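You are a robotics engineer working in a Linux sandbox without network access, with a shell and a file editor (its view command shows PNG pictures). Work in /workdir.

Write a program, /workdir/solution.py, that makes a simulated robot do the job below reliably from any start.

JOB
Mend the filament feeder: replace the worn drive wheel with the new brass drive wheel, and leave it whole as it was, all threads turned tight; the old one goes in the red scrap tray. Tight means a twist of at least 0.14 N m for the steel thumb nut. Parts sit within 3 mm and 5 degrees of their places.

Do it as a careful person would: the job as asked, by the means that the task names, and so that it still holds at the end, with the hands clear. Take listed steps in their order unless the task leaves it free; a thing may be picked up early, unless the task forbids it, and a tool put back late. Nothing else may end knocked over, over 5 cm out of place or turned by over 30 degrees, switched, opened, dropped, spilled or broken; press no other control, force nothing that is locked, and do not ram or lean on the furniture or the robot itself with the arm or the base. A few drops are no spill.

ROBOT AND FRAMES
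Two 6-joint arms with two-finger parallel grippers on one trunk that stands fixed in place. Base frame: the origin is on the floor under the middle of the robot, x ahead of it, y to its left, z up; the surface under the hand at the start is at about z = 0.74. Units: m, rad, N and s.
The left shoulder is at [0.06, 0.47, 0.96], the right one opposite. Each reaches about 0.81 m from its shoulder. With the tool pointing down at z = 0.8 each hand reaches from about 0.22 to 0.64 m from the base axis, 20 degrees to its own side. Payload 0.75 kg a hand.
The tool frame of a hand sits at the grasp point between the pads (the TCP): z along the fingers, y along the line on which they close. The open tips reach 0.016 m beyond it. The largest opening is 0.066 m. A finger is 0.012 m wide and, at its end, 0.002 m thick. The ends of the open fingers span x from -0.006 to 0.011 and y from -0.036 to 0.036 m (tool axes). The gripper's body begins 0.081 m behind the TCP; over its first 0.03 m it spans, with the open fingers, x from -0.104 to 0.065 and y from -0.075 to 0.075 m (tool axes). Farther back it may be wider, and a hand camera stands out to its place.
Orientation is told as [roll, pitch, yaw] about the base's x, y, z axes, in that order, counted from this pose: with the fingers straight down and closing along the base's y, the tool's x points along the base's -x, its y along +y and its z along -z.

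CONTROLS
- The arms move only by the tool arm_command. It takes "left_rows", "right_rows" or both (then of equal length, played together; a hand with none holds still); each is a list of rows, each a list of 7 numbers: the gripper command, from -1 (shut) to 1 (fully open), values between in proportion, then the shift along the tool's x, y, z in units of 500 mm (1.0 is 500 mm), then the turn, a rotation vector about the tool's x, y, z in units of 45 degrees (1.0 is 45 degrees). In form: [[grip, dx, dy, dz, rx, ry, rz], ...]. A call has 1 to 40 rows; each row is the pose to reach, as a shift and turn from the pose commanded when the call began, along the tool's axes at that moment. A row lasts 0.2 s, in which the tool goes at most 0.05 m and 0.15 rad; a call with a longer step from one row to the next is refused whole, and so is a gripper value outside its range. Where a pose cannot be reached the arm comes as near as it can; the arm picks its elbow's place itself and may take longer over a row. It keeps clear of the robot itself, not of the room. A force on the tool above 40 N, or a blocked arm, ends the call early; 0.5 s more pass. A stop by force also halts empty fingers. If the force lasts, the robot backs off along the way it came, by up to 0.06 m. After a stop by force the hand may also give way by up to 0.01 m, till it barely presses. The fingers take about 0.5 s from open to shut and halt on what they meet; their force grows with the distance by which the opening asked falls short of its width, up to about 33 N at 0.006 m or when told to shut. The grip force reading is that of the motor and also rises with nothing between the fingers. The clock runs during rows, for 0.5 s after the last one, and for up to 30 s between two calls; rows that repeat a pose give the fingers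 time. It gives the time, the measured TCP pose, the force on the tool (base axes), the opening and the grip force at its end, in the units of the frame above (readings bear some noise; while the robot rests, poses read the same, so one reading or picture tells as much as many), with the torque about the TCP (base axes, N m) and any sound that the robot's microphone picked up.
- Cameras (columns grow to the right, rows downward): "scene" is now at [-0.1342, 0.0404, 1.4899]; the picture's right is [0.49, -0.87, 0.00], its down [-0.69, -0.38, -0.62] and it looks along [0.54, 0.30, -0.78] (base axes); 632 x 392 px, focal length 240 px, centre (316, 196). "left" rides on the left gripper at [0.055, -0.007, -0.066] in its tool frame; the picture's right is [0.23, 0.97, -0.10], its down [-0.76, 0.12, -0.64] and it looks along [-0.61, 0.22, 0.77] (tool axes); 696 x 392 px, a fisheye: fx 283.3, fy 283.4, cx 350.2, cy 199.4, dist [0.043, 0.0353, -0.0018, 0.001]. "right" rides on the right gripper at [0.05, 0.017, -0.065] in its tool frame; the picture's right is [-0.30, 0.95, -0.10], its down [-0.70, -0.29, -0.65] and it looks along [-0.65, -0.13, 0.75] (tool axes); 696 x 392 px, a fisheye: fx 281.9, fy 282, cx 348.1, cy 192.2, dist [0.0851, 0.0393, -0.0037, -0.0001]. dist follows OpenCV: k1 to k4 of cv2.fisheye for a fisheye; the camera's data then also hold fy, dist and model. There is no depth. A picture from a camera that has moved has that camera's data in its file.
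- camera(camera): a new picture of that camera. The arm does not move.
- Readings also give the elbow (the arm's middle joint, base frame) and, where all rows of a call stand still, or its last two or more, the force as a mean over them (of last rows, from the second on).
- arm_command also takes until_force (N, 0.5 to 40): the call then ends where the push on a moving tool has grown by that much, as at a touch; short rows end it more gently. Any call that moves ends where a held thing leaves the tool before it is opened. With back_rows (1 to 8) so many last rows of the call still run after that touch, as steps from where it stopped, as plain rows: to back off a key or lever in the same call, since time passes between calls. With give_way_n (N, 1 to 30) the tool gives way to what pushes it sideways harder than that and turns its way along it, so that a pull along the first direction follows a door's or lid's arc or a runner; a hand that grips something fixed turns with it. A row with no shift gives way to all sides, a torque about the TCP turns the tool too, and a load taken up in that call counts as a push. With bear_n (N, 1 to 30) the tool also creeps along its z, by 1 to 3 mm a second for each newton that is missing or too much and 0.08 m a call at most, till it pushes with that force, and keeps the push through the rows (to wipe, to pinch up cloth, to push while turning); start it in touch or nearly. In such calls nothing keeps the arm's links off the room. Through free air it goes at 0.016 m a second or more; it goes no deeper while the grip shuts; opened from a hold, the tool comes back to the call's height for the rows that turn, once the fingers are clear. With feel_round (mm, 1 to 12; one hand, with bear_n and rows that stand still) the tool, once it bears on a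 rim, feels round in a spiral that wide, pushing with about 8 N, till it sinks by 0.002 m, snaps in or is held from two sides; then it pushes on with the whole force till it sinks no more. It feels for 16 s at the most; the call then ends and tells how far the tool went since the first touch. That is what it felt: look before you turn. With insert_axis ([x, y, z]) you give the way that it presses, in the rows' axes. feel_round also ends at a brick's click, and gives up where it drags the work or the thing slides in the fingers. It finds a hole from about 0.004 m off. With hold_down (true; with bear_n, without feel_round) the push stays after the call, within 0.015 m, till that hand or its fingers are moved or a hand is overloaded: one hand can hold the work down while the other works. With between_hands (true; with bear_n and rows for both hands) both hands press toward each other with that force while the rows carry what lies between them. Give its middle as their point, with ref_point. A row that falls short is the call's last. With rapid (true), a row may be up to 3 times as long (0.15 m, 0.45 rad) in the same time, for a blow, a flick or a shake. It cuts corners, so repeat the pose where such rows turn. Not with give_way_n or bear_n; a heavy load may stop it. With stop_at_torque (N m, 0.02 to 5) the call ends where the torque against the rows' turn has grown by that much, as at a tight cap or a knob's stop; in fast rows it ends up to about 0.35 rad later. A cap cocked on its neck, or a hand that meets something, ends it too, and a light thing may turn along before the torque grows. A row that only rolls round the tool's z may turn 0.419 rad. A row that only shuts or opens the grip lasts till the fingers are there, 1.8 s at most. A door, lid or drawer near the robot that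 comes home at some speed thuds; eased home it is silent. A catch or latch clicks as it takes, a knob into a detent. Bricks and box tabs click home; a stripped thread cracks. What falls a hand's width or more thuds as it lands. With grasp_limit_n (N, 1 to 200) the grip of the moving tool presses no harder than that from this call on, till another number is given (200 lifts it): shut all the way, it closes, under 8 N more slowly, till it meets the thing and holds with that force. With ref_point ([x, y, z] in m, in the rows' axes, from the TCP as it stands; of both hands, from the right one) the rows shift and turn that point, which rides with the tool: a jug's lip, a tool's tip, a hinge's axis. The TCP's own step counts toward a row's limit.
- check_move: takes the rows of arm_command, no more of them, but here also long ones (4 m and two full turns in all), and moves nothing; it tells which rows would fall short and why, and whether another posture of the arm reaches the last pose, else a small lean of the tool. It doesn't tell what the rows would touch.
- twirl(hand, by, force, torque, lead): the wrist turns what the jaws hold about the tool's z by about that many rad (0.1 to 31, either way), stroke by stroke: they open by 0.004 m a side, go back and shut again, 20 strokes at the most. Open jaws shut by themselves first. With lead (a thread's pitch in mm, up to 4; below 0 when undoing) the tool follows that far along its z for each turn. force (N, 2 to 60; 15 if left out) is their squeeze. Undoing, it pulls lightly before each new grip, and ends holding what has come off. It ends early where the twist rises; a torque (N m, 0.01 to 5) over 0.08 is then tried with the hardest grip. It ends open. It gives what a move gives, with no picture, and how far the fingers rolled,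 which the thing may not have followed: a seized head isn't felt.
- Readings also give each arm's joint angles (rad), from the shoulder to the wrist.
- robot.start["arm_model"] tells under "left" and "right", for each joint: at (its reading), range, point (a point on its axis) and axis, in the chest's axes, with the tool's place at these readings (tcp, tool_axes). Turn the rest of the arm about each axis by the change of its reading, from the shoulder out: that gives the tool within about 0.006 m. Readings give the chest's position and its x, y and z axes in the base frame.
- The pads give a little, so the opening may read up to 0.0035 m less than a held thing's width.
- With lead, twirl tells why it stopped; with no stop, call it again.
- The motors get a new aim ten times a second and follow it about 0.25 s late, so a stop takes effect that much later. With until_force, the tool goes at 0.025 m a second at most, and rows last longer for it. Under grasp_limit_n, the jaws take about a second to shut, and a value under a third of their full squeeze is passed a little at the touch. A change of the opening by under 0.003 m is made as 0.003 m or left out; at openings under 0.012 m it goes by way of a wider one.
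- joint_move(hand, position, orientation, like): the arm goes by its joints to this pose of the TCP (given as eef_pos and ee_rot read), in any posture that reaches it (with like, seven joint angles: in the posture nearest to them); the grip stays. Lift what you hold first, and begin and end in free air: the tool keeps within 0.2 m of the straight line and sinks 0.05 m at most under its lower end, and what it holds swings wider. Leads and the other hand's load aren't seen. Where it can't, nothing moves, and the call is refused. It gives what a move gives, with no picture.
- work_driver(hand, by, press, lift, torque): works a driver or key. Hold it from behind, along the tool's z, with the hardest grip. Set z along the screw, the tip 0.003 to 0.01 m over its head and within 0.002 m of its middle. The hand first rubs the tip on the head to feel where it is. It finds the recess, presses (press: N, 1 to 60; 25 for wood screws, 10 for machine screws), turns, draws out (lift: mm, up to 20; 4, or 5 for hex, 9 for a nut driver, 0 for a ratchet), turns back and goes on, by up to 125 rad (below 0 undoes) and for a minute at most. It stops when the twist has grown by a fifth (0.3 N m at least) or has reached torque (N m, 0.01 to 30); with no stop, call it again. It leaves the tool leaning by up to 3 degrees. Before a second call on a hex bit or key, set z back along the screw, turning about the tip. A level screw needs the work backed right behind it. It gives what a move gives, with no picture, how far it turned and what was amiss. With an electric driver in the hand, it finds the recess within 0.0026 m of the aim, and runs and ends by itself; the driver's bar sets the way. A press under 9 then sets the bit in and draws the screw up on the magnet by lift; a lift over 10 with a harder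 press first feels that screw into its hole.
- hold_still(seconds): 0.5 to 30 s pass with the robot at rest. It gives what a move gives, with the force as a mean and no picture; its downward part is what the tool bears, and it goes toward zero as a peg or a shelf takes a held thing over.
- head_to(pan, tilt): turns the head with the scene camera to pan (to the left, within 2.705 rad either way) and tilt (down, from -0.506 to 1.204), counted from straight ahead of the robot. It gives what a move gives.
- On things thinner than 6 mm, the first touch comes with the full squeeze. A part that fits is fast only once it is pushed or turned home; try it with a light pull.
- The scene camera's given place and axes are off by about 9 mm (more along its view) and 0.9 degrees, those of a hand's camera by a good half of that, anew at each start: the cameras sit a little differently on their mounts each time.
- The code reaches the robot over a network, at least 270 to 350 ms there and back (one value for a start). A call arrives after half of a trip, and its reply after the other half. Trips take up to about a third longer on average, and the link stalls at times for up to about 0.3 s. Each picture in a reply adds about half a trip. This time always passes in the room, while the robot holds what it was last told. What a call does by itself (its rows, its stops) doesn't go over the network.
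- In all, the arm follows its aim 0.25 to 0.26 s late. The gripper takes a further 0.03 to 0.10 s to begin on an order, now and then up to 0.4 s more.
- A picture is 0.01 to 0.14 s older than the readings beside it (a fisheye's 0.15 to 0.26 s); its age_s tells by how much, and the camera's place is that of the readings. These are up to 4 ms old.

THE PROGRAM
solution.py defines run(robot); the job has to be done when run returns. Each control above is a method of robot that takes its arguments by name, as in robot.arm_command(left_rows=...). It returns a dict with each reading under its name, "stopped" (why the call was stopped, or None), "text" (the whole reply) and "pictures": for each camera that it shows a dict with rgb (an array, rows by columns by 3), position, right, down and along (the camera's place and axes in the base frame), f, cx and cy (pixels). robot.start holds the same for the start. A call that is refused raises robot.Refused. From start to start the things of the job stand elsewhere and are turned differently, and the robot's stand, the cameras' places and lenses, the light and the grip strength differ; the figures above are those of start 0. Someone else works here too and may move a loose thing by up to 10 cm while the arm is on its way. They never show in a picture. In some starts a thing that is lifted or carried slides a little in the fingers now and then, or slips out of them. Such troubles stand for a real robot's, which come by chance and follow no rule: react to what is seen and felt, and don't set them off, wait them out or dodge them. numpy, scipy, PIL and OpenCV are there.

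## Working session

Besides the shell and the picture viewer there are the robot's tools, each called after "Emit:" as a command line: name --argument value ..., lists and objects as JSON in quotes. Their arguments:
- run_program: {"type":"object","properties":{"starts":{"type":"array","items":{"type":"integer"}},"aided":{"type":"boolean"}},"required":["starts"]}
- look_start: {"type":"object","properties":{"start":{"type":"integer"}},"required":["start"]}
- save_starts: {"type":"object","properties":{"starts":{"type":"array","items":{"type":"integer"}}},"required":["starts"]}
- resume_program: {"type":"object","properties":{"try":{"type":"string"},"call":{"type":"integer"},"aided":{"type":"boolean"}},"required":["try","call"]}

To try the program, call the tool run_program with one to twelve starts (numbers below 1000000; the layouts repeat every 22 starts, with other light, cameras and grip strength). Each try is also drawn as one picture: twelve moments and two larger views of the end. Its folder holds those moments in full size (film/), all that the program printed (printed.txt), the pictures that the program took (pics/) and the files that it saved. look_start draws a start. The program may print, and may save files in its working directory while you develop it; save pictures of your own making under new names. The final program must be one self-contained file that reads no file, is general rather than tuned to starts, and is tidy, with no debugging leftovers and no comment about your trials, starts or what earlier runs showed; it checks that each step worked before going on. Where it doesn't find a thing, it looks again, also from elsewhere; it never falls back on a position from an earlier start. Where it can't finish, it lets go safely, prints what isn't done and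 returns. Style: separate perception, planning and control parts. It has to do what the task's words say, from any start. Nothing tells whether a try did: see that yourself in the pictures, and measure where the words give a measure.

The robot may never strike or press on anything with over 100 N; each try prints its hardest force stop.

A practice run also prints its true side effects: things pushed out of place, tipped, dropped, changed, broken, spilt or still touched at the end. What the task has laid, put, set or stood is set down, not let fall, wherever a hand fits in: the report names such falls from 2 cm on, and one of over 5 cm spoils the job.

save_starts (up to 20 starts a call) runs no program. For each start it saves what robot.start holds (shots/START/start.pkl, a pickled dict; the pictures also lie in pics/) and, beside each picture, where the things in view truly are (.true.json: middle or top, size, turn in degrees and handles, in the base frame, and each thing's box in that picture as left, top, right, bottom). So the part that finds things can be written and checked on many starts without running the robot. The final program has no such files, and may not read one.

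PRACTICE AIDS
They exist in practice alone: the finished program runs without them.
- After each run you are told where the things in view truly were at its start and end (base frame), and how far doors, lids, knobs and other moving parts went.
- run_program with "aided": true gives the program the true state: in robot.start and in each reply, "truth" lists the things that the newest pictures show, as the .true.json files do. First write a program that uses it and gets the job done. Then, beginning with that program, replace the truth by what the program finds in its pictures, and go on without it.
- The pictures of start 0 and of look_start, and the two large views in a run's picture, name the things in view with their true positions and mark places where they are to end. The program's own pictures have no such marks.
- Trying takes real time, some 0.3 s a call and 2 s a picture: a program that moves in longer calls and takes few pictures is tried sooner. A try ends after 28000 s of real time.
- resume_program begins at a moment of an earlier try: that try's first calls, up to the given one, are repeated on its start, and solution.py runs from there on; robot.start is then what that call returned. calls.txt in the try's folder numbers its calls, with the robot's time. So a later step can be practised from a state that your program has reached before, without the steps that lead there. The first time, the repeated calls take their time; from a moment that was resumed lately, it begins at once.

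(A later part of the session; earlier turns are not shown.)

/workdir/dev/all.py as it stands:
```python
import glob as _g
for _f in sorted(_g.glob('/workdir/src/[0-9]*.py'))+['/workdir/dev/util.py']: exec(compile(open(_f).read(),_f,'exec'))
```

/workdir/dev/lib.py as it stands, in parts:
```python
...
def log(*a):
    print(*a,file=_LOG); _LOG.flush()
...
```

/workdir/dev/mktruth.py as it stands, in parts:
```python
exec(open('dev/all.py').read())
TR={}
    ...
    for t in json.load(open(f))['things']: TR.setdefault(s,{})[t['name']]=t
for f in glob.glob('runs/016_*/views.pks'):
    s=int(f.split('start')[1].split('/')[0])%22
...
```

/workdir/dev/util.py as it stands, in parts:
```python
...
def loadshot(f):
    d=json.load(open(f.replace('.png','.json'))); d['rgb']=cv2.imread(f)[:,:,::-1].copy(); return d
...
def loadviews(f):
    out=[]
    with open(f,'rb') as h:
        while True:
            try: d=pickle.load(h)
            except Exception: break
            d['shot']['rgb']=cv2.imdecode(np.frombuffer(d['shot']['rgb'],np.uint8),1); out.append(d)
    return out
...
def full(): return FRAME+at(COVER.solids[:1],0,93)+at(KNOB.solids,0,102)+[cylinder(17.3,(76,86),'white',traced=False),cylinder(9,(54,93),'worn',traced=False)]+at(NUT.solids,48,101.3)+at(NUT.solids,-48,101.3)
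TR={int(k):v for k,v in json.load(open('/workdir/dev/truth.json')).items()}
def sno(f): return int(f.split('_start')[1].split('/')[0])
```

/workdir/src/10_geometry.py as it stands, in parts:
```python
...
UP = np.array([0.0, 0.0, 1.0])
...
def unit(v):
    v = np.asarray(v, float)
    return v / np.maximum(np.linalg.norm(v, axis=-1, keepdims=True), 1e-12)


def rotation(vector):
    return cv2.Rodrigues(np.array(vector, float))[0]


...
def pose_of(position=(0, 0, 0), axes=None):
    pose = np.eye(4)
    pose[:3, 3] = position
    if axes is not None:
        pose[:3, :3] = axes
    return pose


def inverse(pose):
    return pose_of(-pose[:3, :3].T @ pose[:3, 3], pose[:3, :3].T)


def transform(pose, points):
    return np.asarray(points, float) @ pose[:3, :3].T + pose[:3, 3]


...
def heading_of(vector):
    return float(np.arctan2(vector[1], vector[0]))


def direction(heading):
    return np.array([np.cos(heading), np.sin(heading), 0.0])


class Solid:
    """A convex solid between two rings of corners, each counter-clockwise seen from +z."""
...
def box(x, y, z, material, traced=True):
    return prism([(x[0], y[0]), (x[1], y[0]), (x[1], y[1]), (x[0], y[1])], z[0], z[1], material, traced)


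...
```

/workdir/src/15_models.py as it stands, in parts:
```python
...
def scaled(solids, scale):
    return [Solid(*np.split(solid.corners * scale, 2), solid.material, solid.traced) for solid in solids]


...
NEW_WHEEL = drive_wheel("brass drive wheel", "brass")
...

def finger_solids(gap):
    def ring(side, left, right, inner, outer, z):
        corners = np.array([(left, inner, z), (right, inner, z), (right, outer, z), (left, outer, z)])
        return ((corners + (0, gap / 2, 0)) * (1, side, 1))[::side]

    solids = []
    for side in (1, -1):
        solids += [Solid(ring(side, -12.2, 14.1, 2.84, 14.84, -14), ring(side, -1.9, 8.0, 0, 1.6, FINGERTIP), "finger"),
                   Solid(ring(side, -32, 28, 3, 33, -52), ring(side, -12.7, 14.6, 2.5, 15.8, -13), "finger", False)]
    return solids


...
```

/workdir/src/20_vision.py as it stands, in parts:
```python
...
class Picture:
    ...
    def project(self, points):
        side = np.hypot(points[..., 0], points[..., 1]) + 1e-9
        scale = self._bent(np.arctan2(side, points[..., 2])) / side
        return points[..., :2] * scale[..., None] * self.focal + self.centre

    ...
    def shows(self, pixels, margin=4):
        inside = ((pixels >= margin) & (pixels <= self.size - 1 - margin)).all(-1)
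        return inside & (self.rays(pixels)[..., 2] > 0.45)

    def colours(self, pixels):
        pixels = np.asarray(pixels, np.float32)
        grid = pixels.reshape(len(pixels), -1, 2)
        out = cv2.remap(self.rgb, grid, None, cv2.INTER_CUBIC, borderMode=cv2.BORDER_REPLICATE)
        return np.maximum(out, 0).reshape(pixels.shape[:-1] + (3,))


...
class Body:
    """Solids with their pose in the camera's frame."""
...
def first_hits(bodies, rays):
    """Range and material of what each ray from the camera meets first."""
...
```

View /tmp/m.png

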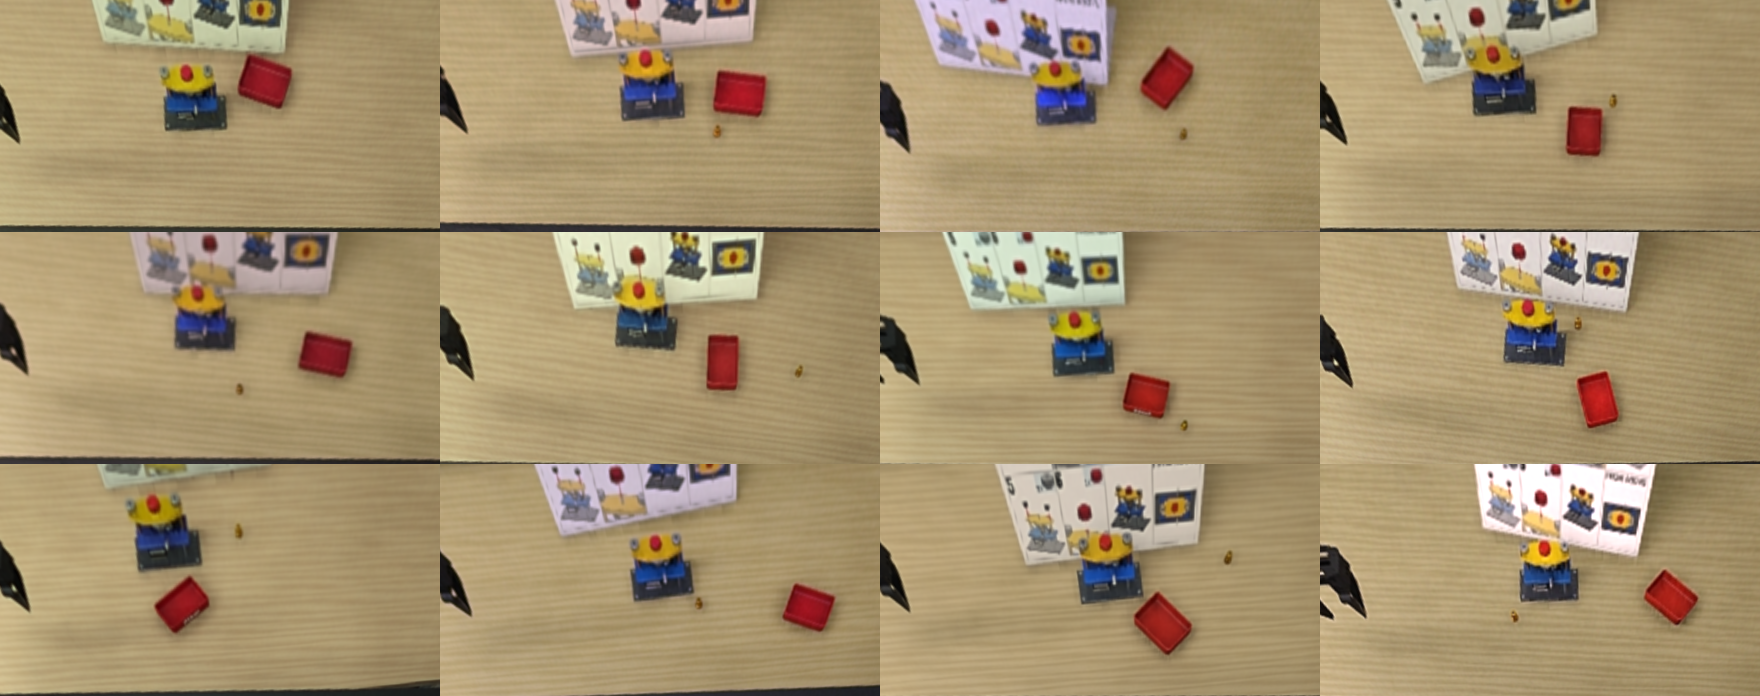

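```bash
cd /workdir; cat > src/30_finders.py <<'E'


# ======================================================================================
# Perception: finding things by their colours.
# ======================================================================================

class Grid:
    """Square cells on the table around a point."""

    def __init__(self, middle, half, cell):
        xs, ys = (np.arange(-h, h + 0.1, cell) + m for m, h in zip(middle, np.broadcast_to(half, 2)))
        self.cell, self.places = cell, np.stack(np.meshgrid(xs, ys, indexing="ij"), -1)

    def points(self, z):
        return np.concatenate([self.places, np.full(self.places.shape[:2] + (1,), z)], -1)

    def holds(self, points):
        return ((points[..., :2] >= self.places[0, 0]) & (points[..., :2] <= self.places[-1, -1])).all(-1)


WORK_AREA = Grid((520, 50), (300, 650), 4.0)


def patches(mask, closing=3):
    """The connected patches of a mask, each as its cells (row, column), the largest first."""
    disc = cv2.getStructuringElement(cv2.MORPH_ELLIPSE, (closing, closing))
    count, labels, stats, _ = cv2.connectedComponentsWithStats(
        cv2.morphologyEx(mask.astype(np.uint8), cv2.MORPH_CLOSE, disc))
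    order = 1 + np.argsort(-stats[1:, cv2.CC_STAT_AREA])[:40]
    return [np.argwhere(labels == label) for label in order if stats[label, cv2.CC_STAT_AREA] >= 6]


class View(Picture):
    """A picture with the pose that it was taken from, over a table of known height.

    Screens are the known things, as pairs of solids and pose, that may hide the table.
    """

    COARSE = 4

    def __init__(self, shot, pose, table, screens=()):
        super().__init__(shot)
        self.pose, self.table = self.told_pose if pose is None else pose, table
        self.screens = [self.body(*screen) for screen in screens]

    def body(self, solids, pose):
        return Body(solids, inverse(self.pose) @ pose)

    def pixels_of(self, points):
        return self.project(transform(inverse(self.pose), points))

    def ground(self, pixels, height=0.0):
        """Where the rays of pixels come down to a height above the table."""
        rays, eye = self.rays(pixels) @ self.pose[:3, :3].T, self.pose[:3, 3]
        return eye + rays * (self.table + height - eye[2]) / np.minimum(rays[..., 2:], -1e-3)

    def sample(self, mask, points):
        pixels = self.pixels_of(points)
        column, row = np.moveaxis(np.clip(np.round(pixels).astype(int), 0, self.size - 1), -1, 0)
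        return mask[row, column] & ((pixels >= 0) & (pixels <= self.size - 1)).all(-1)

    @cached_property
    def unscreened(self):
        """The pixels that look at the work area past the screens."""
        pixels = np.stack(np.meshgrid(*[np.arange(1.5, n, self.COARSE) for n in self.size]), -1)
        clear = np.isinf(first_hits(self.screens, self.rays(pixels).reshape(-1, 3))[0]).reshape(pixels.shape[:2])
        clear &= self.shows(pixels, 0) & WORK_AREA.holds(self.ground(pixels))
        return cv2.resize(clear.astype(np.uint8), tuple(self.size.tolist()), interpolation=cv2.INTER_NEAREST) > 0

    @cached_property
    def masks(self):
        """For each material, the pixels that differ from the wood around them as it does."""
        r, g, b = np.moveaxis(np.log(cv2.GaussianBlur(self.rgb, (0, 0), 0.7) + 12.0), -1, 0)
        shades = np.stack([r - g, (r + g) / 2 - b, (r + g + b) / 3], -1)
        coarse, usable = (image[2::self.COARSE, 2::self.COARSE] for image in (shades, self.unscreened))
        usable = usable & (coarse[..., 2] > 4.1) & (coarse[..., 0] < 0.6) & (coarse[..., 1] < 1.0)
        wood = typical = np.median(coarse[usable], 0) if usable.any() else np.zeros(3, np.float32)
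        for _ in range(3):
            weight = (usable & (np.abs(coarse - wood) < (0.1, 0.1, 0.6)).all(-1)).astype(np.float32)
            wood = ((cv2.GaussianBlur(coarse * weight[..., None], (0, 0), 9) + 0.002 * typical)
                    / (cv2.GaussianBlur(weight, (0, 0), 9) + 0.002)[..., None])
        red, warm, light = np.moveaxis(shades - cv2.resize(wood, tuple(self.size.tolist())), -1, 0)
        pale = (warm < -0.11) & (warm > -0.75) & (light > -0.8) & (red < 0.3)
        return {"red": red > 0.55, "yellow": (warm > 0.5) & (red < 0.55), "blue": warm < -0.75,
                "brass": (warm > 0.24) & (red < 0.55), "steel": pale, "white": pale,
                "worn": (light < -0.45) & (np.abs(warm + 0.25) < 0.45) & (red < 0.55), "paper": pale & (light > 0),
                "wood": (np.abs(red) < 0.1) & (np.abs(warm) < 0.14) & (light > -0.5)}


def find_feeder(view, scale):
    """A rough pose of the whole feeder, right but for half a turn, or None."""
    def marks(material, z, *places):
        quarter = np.array([(u, v, z) for u, v in places], float)
        return material, scale * np.vstack([quarter * (a, b, 1) for a in (1, -1) for b in (1, -1)])

    signs = [marks("red", 114, (6, 6)), marks("yellow", 101, (20, 17), (28, 4), (32, 15)),
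             marks("blue", 52, (20, 29), (50, 27), (57, 18))]
    counters = [marks("yellow", 101, (15, 38), (52, 28), (70, 0)), marks("red", 114, (20, 20))]
    seeds = np.argwhere(view.masks["red"])[:, ::-1]
    seeds = view.ground(seeds[::len(seeds) // 1500 + 1], 114 * scale) - 114 * scale * UP
    seeds, best, found = seeds[WORK_AREA.holds(seeds)], 1.7, None
    for heading in np.arange(-np.pi, 0, np.pi / 36) if len(seeds) else ():
        axes = rotation(heading * UP)
        shares = [view.sample(view.masks[material], seeds[:, None] + points @ axes.T).mean(1)
                  for material, points in signs + counters]
        scores = sum(shares[:len(signs)]) - sum(shares[len(signs):])
        if scores.max() > best:
            best, found = scores.max(), pose_of(seeds[scores.argmax()], axes)
    return found


def rectangle_of(places, z):
    """The smallest rectangle round some places: its pose, long side first, and its size."""
    corners = cv2.boxPoints(cv2.minAreaRect(places.astype(np.float32)))
    sides = sorted(np.diff(corners[:3], axis=0), key=np.linalg.norm, reverse=True)
    return pose_of([*corners.mean(0), z], rotation(heading_of(sides[0]) * UP)), np.linalg.norm(sides, axis=1)


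def find_tray(view):
    """The scrap tray, if all of it is in view: what is red both at the table and at its rim."""
    red = view.masks["red"]
    footprint = view.sample(red, WORK_AREA.points(view.table + 3)) & view.sample(red, WORK_AREA.points(view.table + 20))
    for cells in patches(footprint, 5)[:1]:
        pose, size = rectangle_of(WORK_AREA.places[tuple(cells.T)], view.table)
        if 80 < size[0] < 150 and 55 < size[1] < 115 and len(cells) * WORK_AREA.cell ** 2 > 0.8 * size.prod():
            return Tray(pose, size)
    return None


def find_leaflet(view):
    """The space that the leaflet takes up behind its front edge, as solids and pose, or None."""
    paper = view.sample(view.masks["paper"], WORK_AREA.points(view.table))
    for cells in patches(paper, 7)[:1]:
        places = WORK_AREA.places[tuple(cells.T)]
        front = places[np.unique(cells[:, 1], return_index=True)[1]]
        lines = []
        for heading in np.arange(-0.7, 0.7, 0.01):
            depths = front @ direction(heading)[:2]
            votes = np.exp(-0.5 * ((depths[:, None] - depths) / 3.0) ** 2).sum(1)
            lines.append((votes.max(), heading, depths[votes.argmax()]))
        votes, heading, depth = max(lines)
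        if votes * WORK_AREA.cell > 80:
            pose = pose_of(depth * direction(heading) + view.table * UP, rotation(heading * UP))
            behind, along = ((places - pose[:2, 3]) @ pose[:2, :2]).T
            return leaflet_solids(along[behind < 70].min(), along[behind < 70].max()), pose
    return None


def spot_parts(view, kind, scale):
    """Places on the table where there is a patch of about this kind's colour and size."""
    places = []
    for cells in patches(view.masks[kind.material] & view.unscreened, 3 if view.bend is None else 7):
        pixel = cells.mean(0)[::-1]
        corner, right, down = view.ground(pixel + [(0, 0), (1, 0), (0, 1)], scale * kind.height / 2)
        sight = unit(corner - view.pose[:3, 3])
        shadow = np.pi * kind.radius * kind.width / 2 + kind.width * kind.height * np.hypot(*sight[:2]) / -sight[2]
        if 0.3 < len(cells) * np.linalg.norm(np.cross(right - corner, down - corner)) / (scale ** 2 * shadow) < 2.6:
            places.append(np.r_[corner[:2], view.table])
    return places


def free_room(view):
    """For each cell of the work area, how far it is from anything but bare table."""
    bare = view.sample(view.masks["wood"] & view.unscreened, WORK_AREA.points(view.table))
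    bare = np.pad(cv2.medianBlur(bare.astype(np.uint8), 3), 1)
    return cv2.distanceTransform(bare, cv2.DIST_L2, 5)[1:-1, 1:-1] * WORK_AREA.cell
E
sed -i '1s/^/from functools import cached_property\n\n/' src/10_geometry.py
python3 - <<'E'
s=open('/workdir/src/15_models.py').read()
s=s.replace('''def finger_solids(gap):''','''class Tray:
    FLOOR, RIM = 4.0, 28.0

    def __init__(self, pose, size):
        self.pose, self.size = pose, size
        x, y = size / 2
        self.solids = [box(sorted((side * x, side * (x - 4))), (-y, y), (0, self.RIM), "red") for side in (1, -1)]
        self.solids += [box((-x, x), sorted((side * y, side * (y - 4))), (0, self.RIM), "red") for side in (1, -1)]

    def holds(self, point):
        return bool((np.abs(transform(inverse(self.pose), point)[:2]) < self.size / 2 - 5).all())


def leaflet_solids(right, left):
    def ring(front, back, z):
        return np.array([(front, right, z), (back, right, z), (back, left, z), (front, left, z)])

    return [Solid(ring(-8, 220, 0), ring(120, 160, 295), "paper", False)]


def finger_solids(gap):''')
open('/workdir/src/15_models.py','w').write(s)
E
cat > /tmp/a.py <<'E'
exec(open('dev/all.py').read())
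import time
def rep(s,shot):
    T=TR[s%22]; t=time.time(); v=View(shot,None,740.); c=lambda n:1000*np.array(T[n]['centre'])
    F=find_feeder(v,.96); tr=find_tray(v); L=find_leaflet(v); line=f'{s}'
    line+=' F '+(f"{(F[:2,3]-c('feeder cover')[:2]).round()} {np.degrees(heading_of(F[:3,0]))-T['feeder cover']['yaw']:.0f}" if F is not None else 'None')
    line+=' T '+(f"{(tr.pose[:2,3]-c('red scrap tray')[:2]).round()} {(tr.size-1000*np.array(T['red scrap tray']['size'][:2])).round()}" if tr else 'None')
    if L and 'leaflet' in T:
        m=transform(inverse(L[1]),c('leaflet')); e=L[0][0].corners[:,1]; w=T['leaflet']['size']
        line+=f" L {m[0]-500*w[1]:.0f} ends {m[1]-500*w[0]-e.min():.0f} {e.max()-m[1]-500*w[0]:.0f} yaw {np.degrees(heading_of(L[1][:3,0]))-90-T['leaflet']['yaw']:.0f}"
    elif not L: line+=' L None'
    if F is not None:
        v=View(shot,None,740.,[(scaled(full(),1.05),F)]+([L] if L else [])+([(tr.solids,tr.pose)] if tr else []))
        line+=f" B {[(p-c('brass drive wheel'))[:2].round().tolist() for p in spot_parts(v,NEW_WHEEL,.96)]} free {(free_room(v)>50).mean():.2f}"
    print(line,'t%.1f'%(time.time()-t))
for f in sorted(glob.glob('runs/016_*/views.pks')):
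    V=loadviews(f); rep(sno(f),[v for v in V if v['tag']=='scene'][0]['shot'])
for s in range(220,240): rep(s,loadshot(f'shots/{s}/pics/000_scene.png'))
E
python3 /tmp/a.py
```

```text
1 F [10. 19.] -7 T [ 9. 21.] [-5. -1.] L -16 ends -19 48 yaw -0 B [[-7.0, 93.0]] free 0.48 t0.1
10 F [32. -5.] -9 T [ 33. -11.] [4. 6.] L -46 ends 30 18 yaw -1 B [[26.0, -7.0], [178.0, 228.0]] free 0.49 t0.1
13 F [-19.  -2.] -7 T [-4.  2.] [ 0. -4.] L 5 ends -3 37 yaw 1 B [[-7.0, 3.0]] free 0.40 t0.1
16 F [-9.  7.] -3 T [-6. 11.] [-2. -4.] L 1 ends 3 17 yaw -1 B [[-13.0, 14.0]] free 0.43 t0.1
17 F [ 2. -5.] -4 T [13. -6.] [-5.  0.] L -20 ends 20 15 yaw -1 B [[7.0, -3.0]] free 0.44 t0.1
18 F [ 5. -7.] 4 T [ 10. -10.] [-2. -3.] L -20 ends 25 11 yaw -1 B [[1.0, -9.0]] free 0.46 t0.1
2 F [-12.  -8.] -9 T [-6. -3.] [-5. -3.] L 6 ends 7 12 yaw -1 B [[-9.0, 1.0]] free 0.43 t0.1
3 F [1. 8.] -5 T [3. 3.] [ 1. -0.] L -2 ends -8 36 yaw 1 B [[1.0, 7.0]] free 0.48 t0.2
5 F [15.  9.] -6 T [17.  9.] [-0. -3.] L None B [[16.0, 8.0]] free 0.48 t0.1
6 F [-3.  3.] -0 T [18. -8.] [-2.  2.] L -8 ends 9 24 yaw 2 B [[4.0, -1.0]] free 0.47 t0.2
7 F [18. -5.] 8 T [19. -7.] [4. 4.] L -30 ends 27 21 yaw -0 B [[25.0, -15.0]] free 0.45 t0.2
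9 F [-32. -19.] -1 T [-24.  -6.] [-7. -2.] L 24 ends 21 -2 yaw -1 B [[-23.0, -20.0]] free 0.45 t0.1
220 F [-3. -8.] -7 T [-4. -8.] [-2. -2.] L -50 ends -103 90 yaw -23 B [[-8.0, -9.0], [123.0, 1.0]] free 0.30 t0.1
221 F [-2. 17.] -2 T [-3. 21.] [-1. -0.] L -1 ends -101 51 yaw 0 B [] free 0.45 t0.1
222 F [-2. -4.] -4 T [-1. -7.] [-2. -2.] L 1 ends 11 17 yaw 0 B [[-4.0, -7.0]] free 0.40 t0.1
223 F [15. 18.] 5 T [21. 17.] [-3. -2.] L -19 ends -110 51 yaw 0 B [[145.0, -60.0], [17.0, 20.0]] free 0.43 t0.2
224 F [ 0. -7.] -14 T [  5. -15.] [-1.  2.] L -3 ends 23 15 yaw 0 B [[-2.0, -13.0]] free 0.35 t0.1
225 F [17. 11.] -1 T [11. 10.] [3. 2.] L None B [[12.0, 3.0]] free 0.32 t0.1
226 F [-2. -3.] -5 T [10. -6.] [-3.  0.] L -8 ends 7 -286 yaw -0 B [[4.0, -7.0], [238.0, 152.0]] free 0.40 t0.1
227 F [16. -7.] 3 T [ 20. -12.] [4. 7.] L -30 ends 35 -176 yaw 0 B [[24.0, -17.0], [73.0, 319.0]] free 0.45 t0.1
228 F [16.  1.] -5 T [25. -3.] [1. 1.] L -28 ends -87 11 yaw 1 B [[388.0, -61.0], [18.0, -3.0]] free 0.36 t0.2
229 F [-0. -8.] -6 T [ 7. -7.] [-6.  2.] L -11 ends -40 -89 yaw -1 B [[2.0, -7.0], [156.0, -25.0]] free 0.44 t0.1
230 F [3. 3.] -9 T [11.  7.] [-5. -3.] L -12 ends 3 22 yaw -0 B [[7.0, 6.0]] free 0.42 t0.1
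231 F [-30.   6.] -10 T [-21.   9.] [-2. -3.] B [[-24.0, 7.0]] free 0.34 t0.1
232 F [-14.  -1.] 14 T [-7. -1.] [0. 2.] L 11 ends 4 28 yaw 1 B [[-13.0, -3.0]] free 0.41 t0.1
233 F [ 0. -7.] -2 T None L -12 ends -1 35 yaw 1 B [[8.0, -1.0]] free 0.38 t0.1
234 F [ 0. -2.] 1 T [10. -2.] [-5. -2.] L -5 ends -82 15 yaw 0 B [[5.0, -2.0]] free 0.44 t0.1
235 F [14. 12.] 5 T [20.  3.] [2. 1.] L -29 ends -59 -90 yaw -2 B [[11.0, 5.0], [292.0, 161.0]] free 0.45 t0.1
236 F [-11.  -1.] 2 T [-5.  3.] [-6. -8.] L None B [[-11.0, 6.0], [249.0, 234.0], [123.0, 288.0], [117.0, 337.0]] free 0.39 t0.1
237 F [-5.  6.] 1 T [8. 7.] [-0.  5.] L -7 ends -97 -172 yaw 1 B [[272.0, 79.0], [-0.0, 5.0], [325.0, -170.0]] free 0.40 t0.2
238 F [15.  5.] 4 T [18.  2.] [-2. -3.] L -29 ends 13 26 yaw -1 B [[11.0, 1.0]] free 0.42 t0.1
239 F [14.  3.] -3 T [17. -2.] [ 2. -1.] L -26 ends -76 9 yaw -2 B [[13.0, -3.0]] free 0.39 t0.1
```

```bash
cd /workdir; tail -26 runs/013_start0/log.txt | cut -c1-170 | grep -v "^  "; grep -h -o "stopped[^']*" runs/*/log.txt | sed 's/row [0-9]*/row N/' | sort | uniq -c | cut -c1-260; grep -h -o "heard[^']*" runs/*/log.txt | sort | uniq -c; grep -B1 -A8 "^grip" runs/009_start0/log.txt | head -8 | cut -c1-170
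```

```text
go True 3.8 [ 0.1 -0.5  0.6] [-4. -5. -1.] sag [ -0. -19.  -9.   1.  -1.  -2.] play [ 5.1 12.2  8.   2.2  1.   4.3]
to110 t 925.7 tip [ -0.3   0.3 113.1] z [-0.1 -0. ] roll 0.49 gap 26.4 F [-1.7  0.7  8.3] T -0.02 gf 33.2 []
to108 t 927.3 tip [ -0.3   0.4 112.9] z [-0.1 -0. ] roll 0.49 gap 26.4 F [-1.4  0.  12.7] T 0.04 gf 33.4 []
to106 t 929.2 tip [ -0.1  -0.3 106.4] z [-0.2 -0.1] roll 0.49 gap 26.4 F [-0.3 -0.1  2.6] T -0.03 gf 33.4 []
to104 t 930.5 tip [  0.2  -0.2 105.9] z [0. 0.] roll 0.49 gap 26.4 F [0.3 0.3 9.6] T -0.03 gf 32.6 []
to102 t 932.0 tip [  0.3  -0.3 105.9] z [0. 0.] roll 0.49 gap 26.4 F [-3.8  2.1  8. ] T 0.01 gf 33.5 []
to100 t 933.6 tip [  0.3  -0.3 105.9] z [0. 0.] roll 0.49 gap 26.4 F [-3.8  2.  10.3] T 0.02 gf 32.8 []
to98 t 935.6 tip [  0.5  -0.1 105.8] z [0.1 0.1] roll 0.49 gap 26.4 F [-5.1  2.4 12.5] T 0.06 gf 33.2 []
to96 t 937.9 tip [  0.5  -0.  105.8] z [0.1 0.1] roll 0.49 gap 26.4 F [-4.5  1.9 14.9] T 0.04 gf 32.9 []
to94 t 940.3 tip [  0.5  -0.  105.8] z [0.1 0.1] roll 0.49 gap 26.4 F [-6.2  3.4 17.4] T 0.04 gf 32.6 []
to92 t 943.2 tip [  0.3   0.  105.7] z [ 0.2 -0. ] roll 0.49 gap 26.4 F [-6.9  4.1 20.7] T 0.06 gf 32.6 []
to90 t 946.2 tip [ -0.2  -0.3 104.7] z [0.  0.3] roll 0.5 gap 26.4 F [-7.1  3.8 23.9] T -0.12 gf 33.0 ['heard: snap']
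      1 stopped in row N (left hand): the force on the tool changed by as much as was asked; the commanded pose now lies on the row
      1 stopped in row N (left hand): the torque grew by the amount asked; the commanded pose is now the measured one
      1 stopped: the grip shut on nothing
      1 stopped: the jaws are shut, and hold nothing
      3 heard: pop
      1 heard: snap
go5 miss 0.8 t 13.5 tip [ -0.4   0.7 103.2] z [0.1 0.2] roll 0.49 gap 45.1 F [ 3.6 -2.1 -0.8] T -0.01 gf 0.1 []
grip t 15.4 tip [ -0.1   0.7 103.2] z [0.1 0.2] roll 0.5 gap 26.5 F [ 2.8 -0.4  0.3] T 0.0 gf 32.6 []
      red hand wheel [ -0.  -0. 109.] yaw -83.0 tilt 0
pull109 t 17.0 tip [  0.1   0.5 109.9] z [ 0.1 -0. ] roll 0.49 gap 26.5 F [ 2.  -0.9 -2.3] T 0.05 gf 32.8 ['heard: pop']
pull113 t 18.0 tip [  0.1  -0.6 113.4] z [-0.1  0.1] roll 0.5 gap 26.5 F [ 0.  -0.5 -2. ] T -0.04 gf 32.8 []
pull117 t 19.0 tip [ -0.3  -0.9 116.9] z [-0.1 -0. ] roll 0.5 gap 26.5 F [-1.  -0.3 -2.1] T 0.02 gf 32.8 []
pull121 t 20.1 tip [ -0.4  -0.7 120.4] z [-0.1 -0. ] roll 0.49 gap 26.5 F [-0.5 -0.1 -2.4] T 0.05 gf 32.6 []
pulled t 21.7 tip [ -0.2  -0.6 135.2] z [-0.1  0.1] roll 0.5 gap 26.5 F [-0.9 -0.1 -3.3] T 0.06 gf 32.5 []
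```

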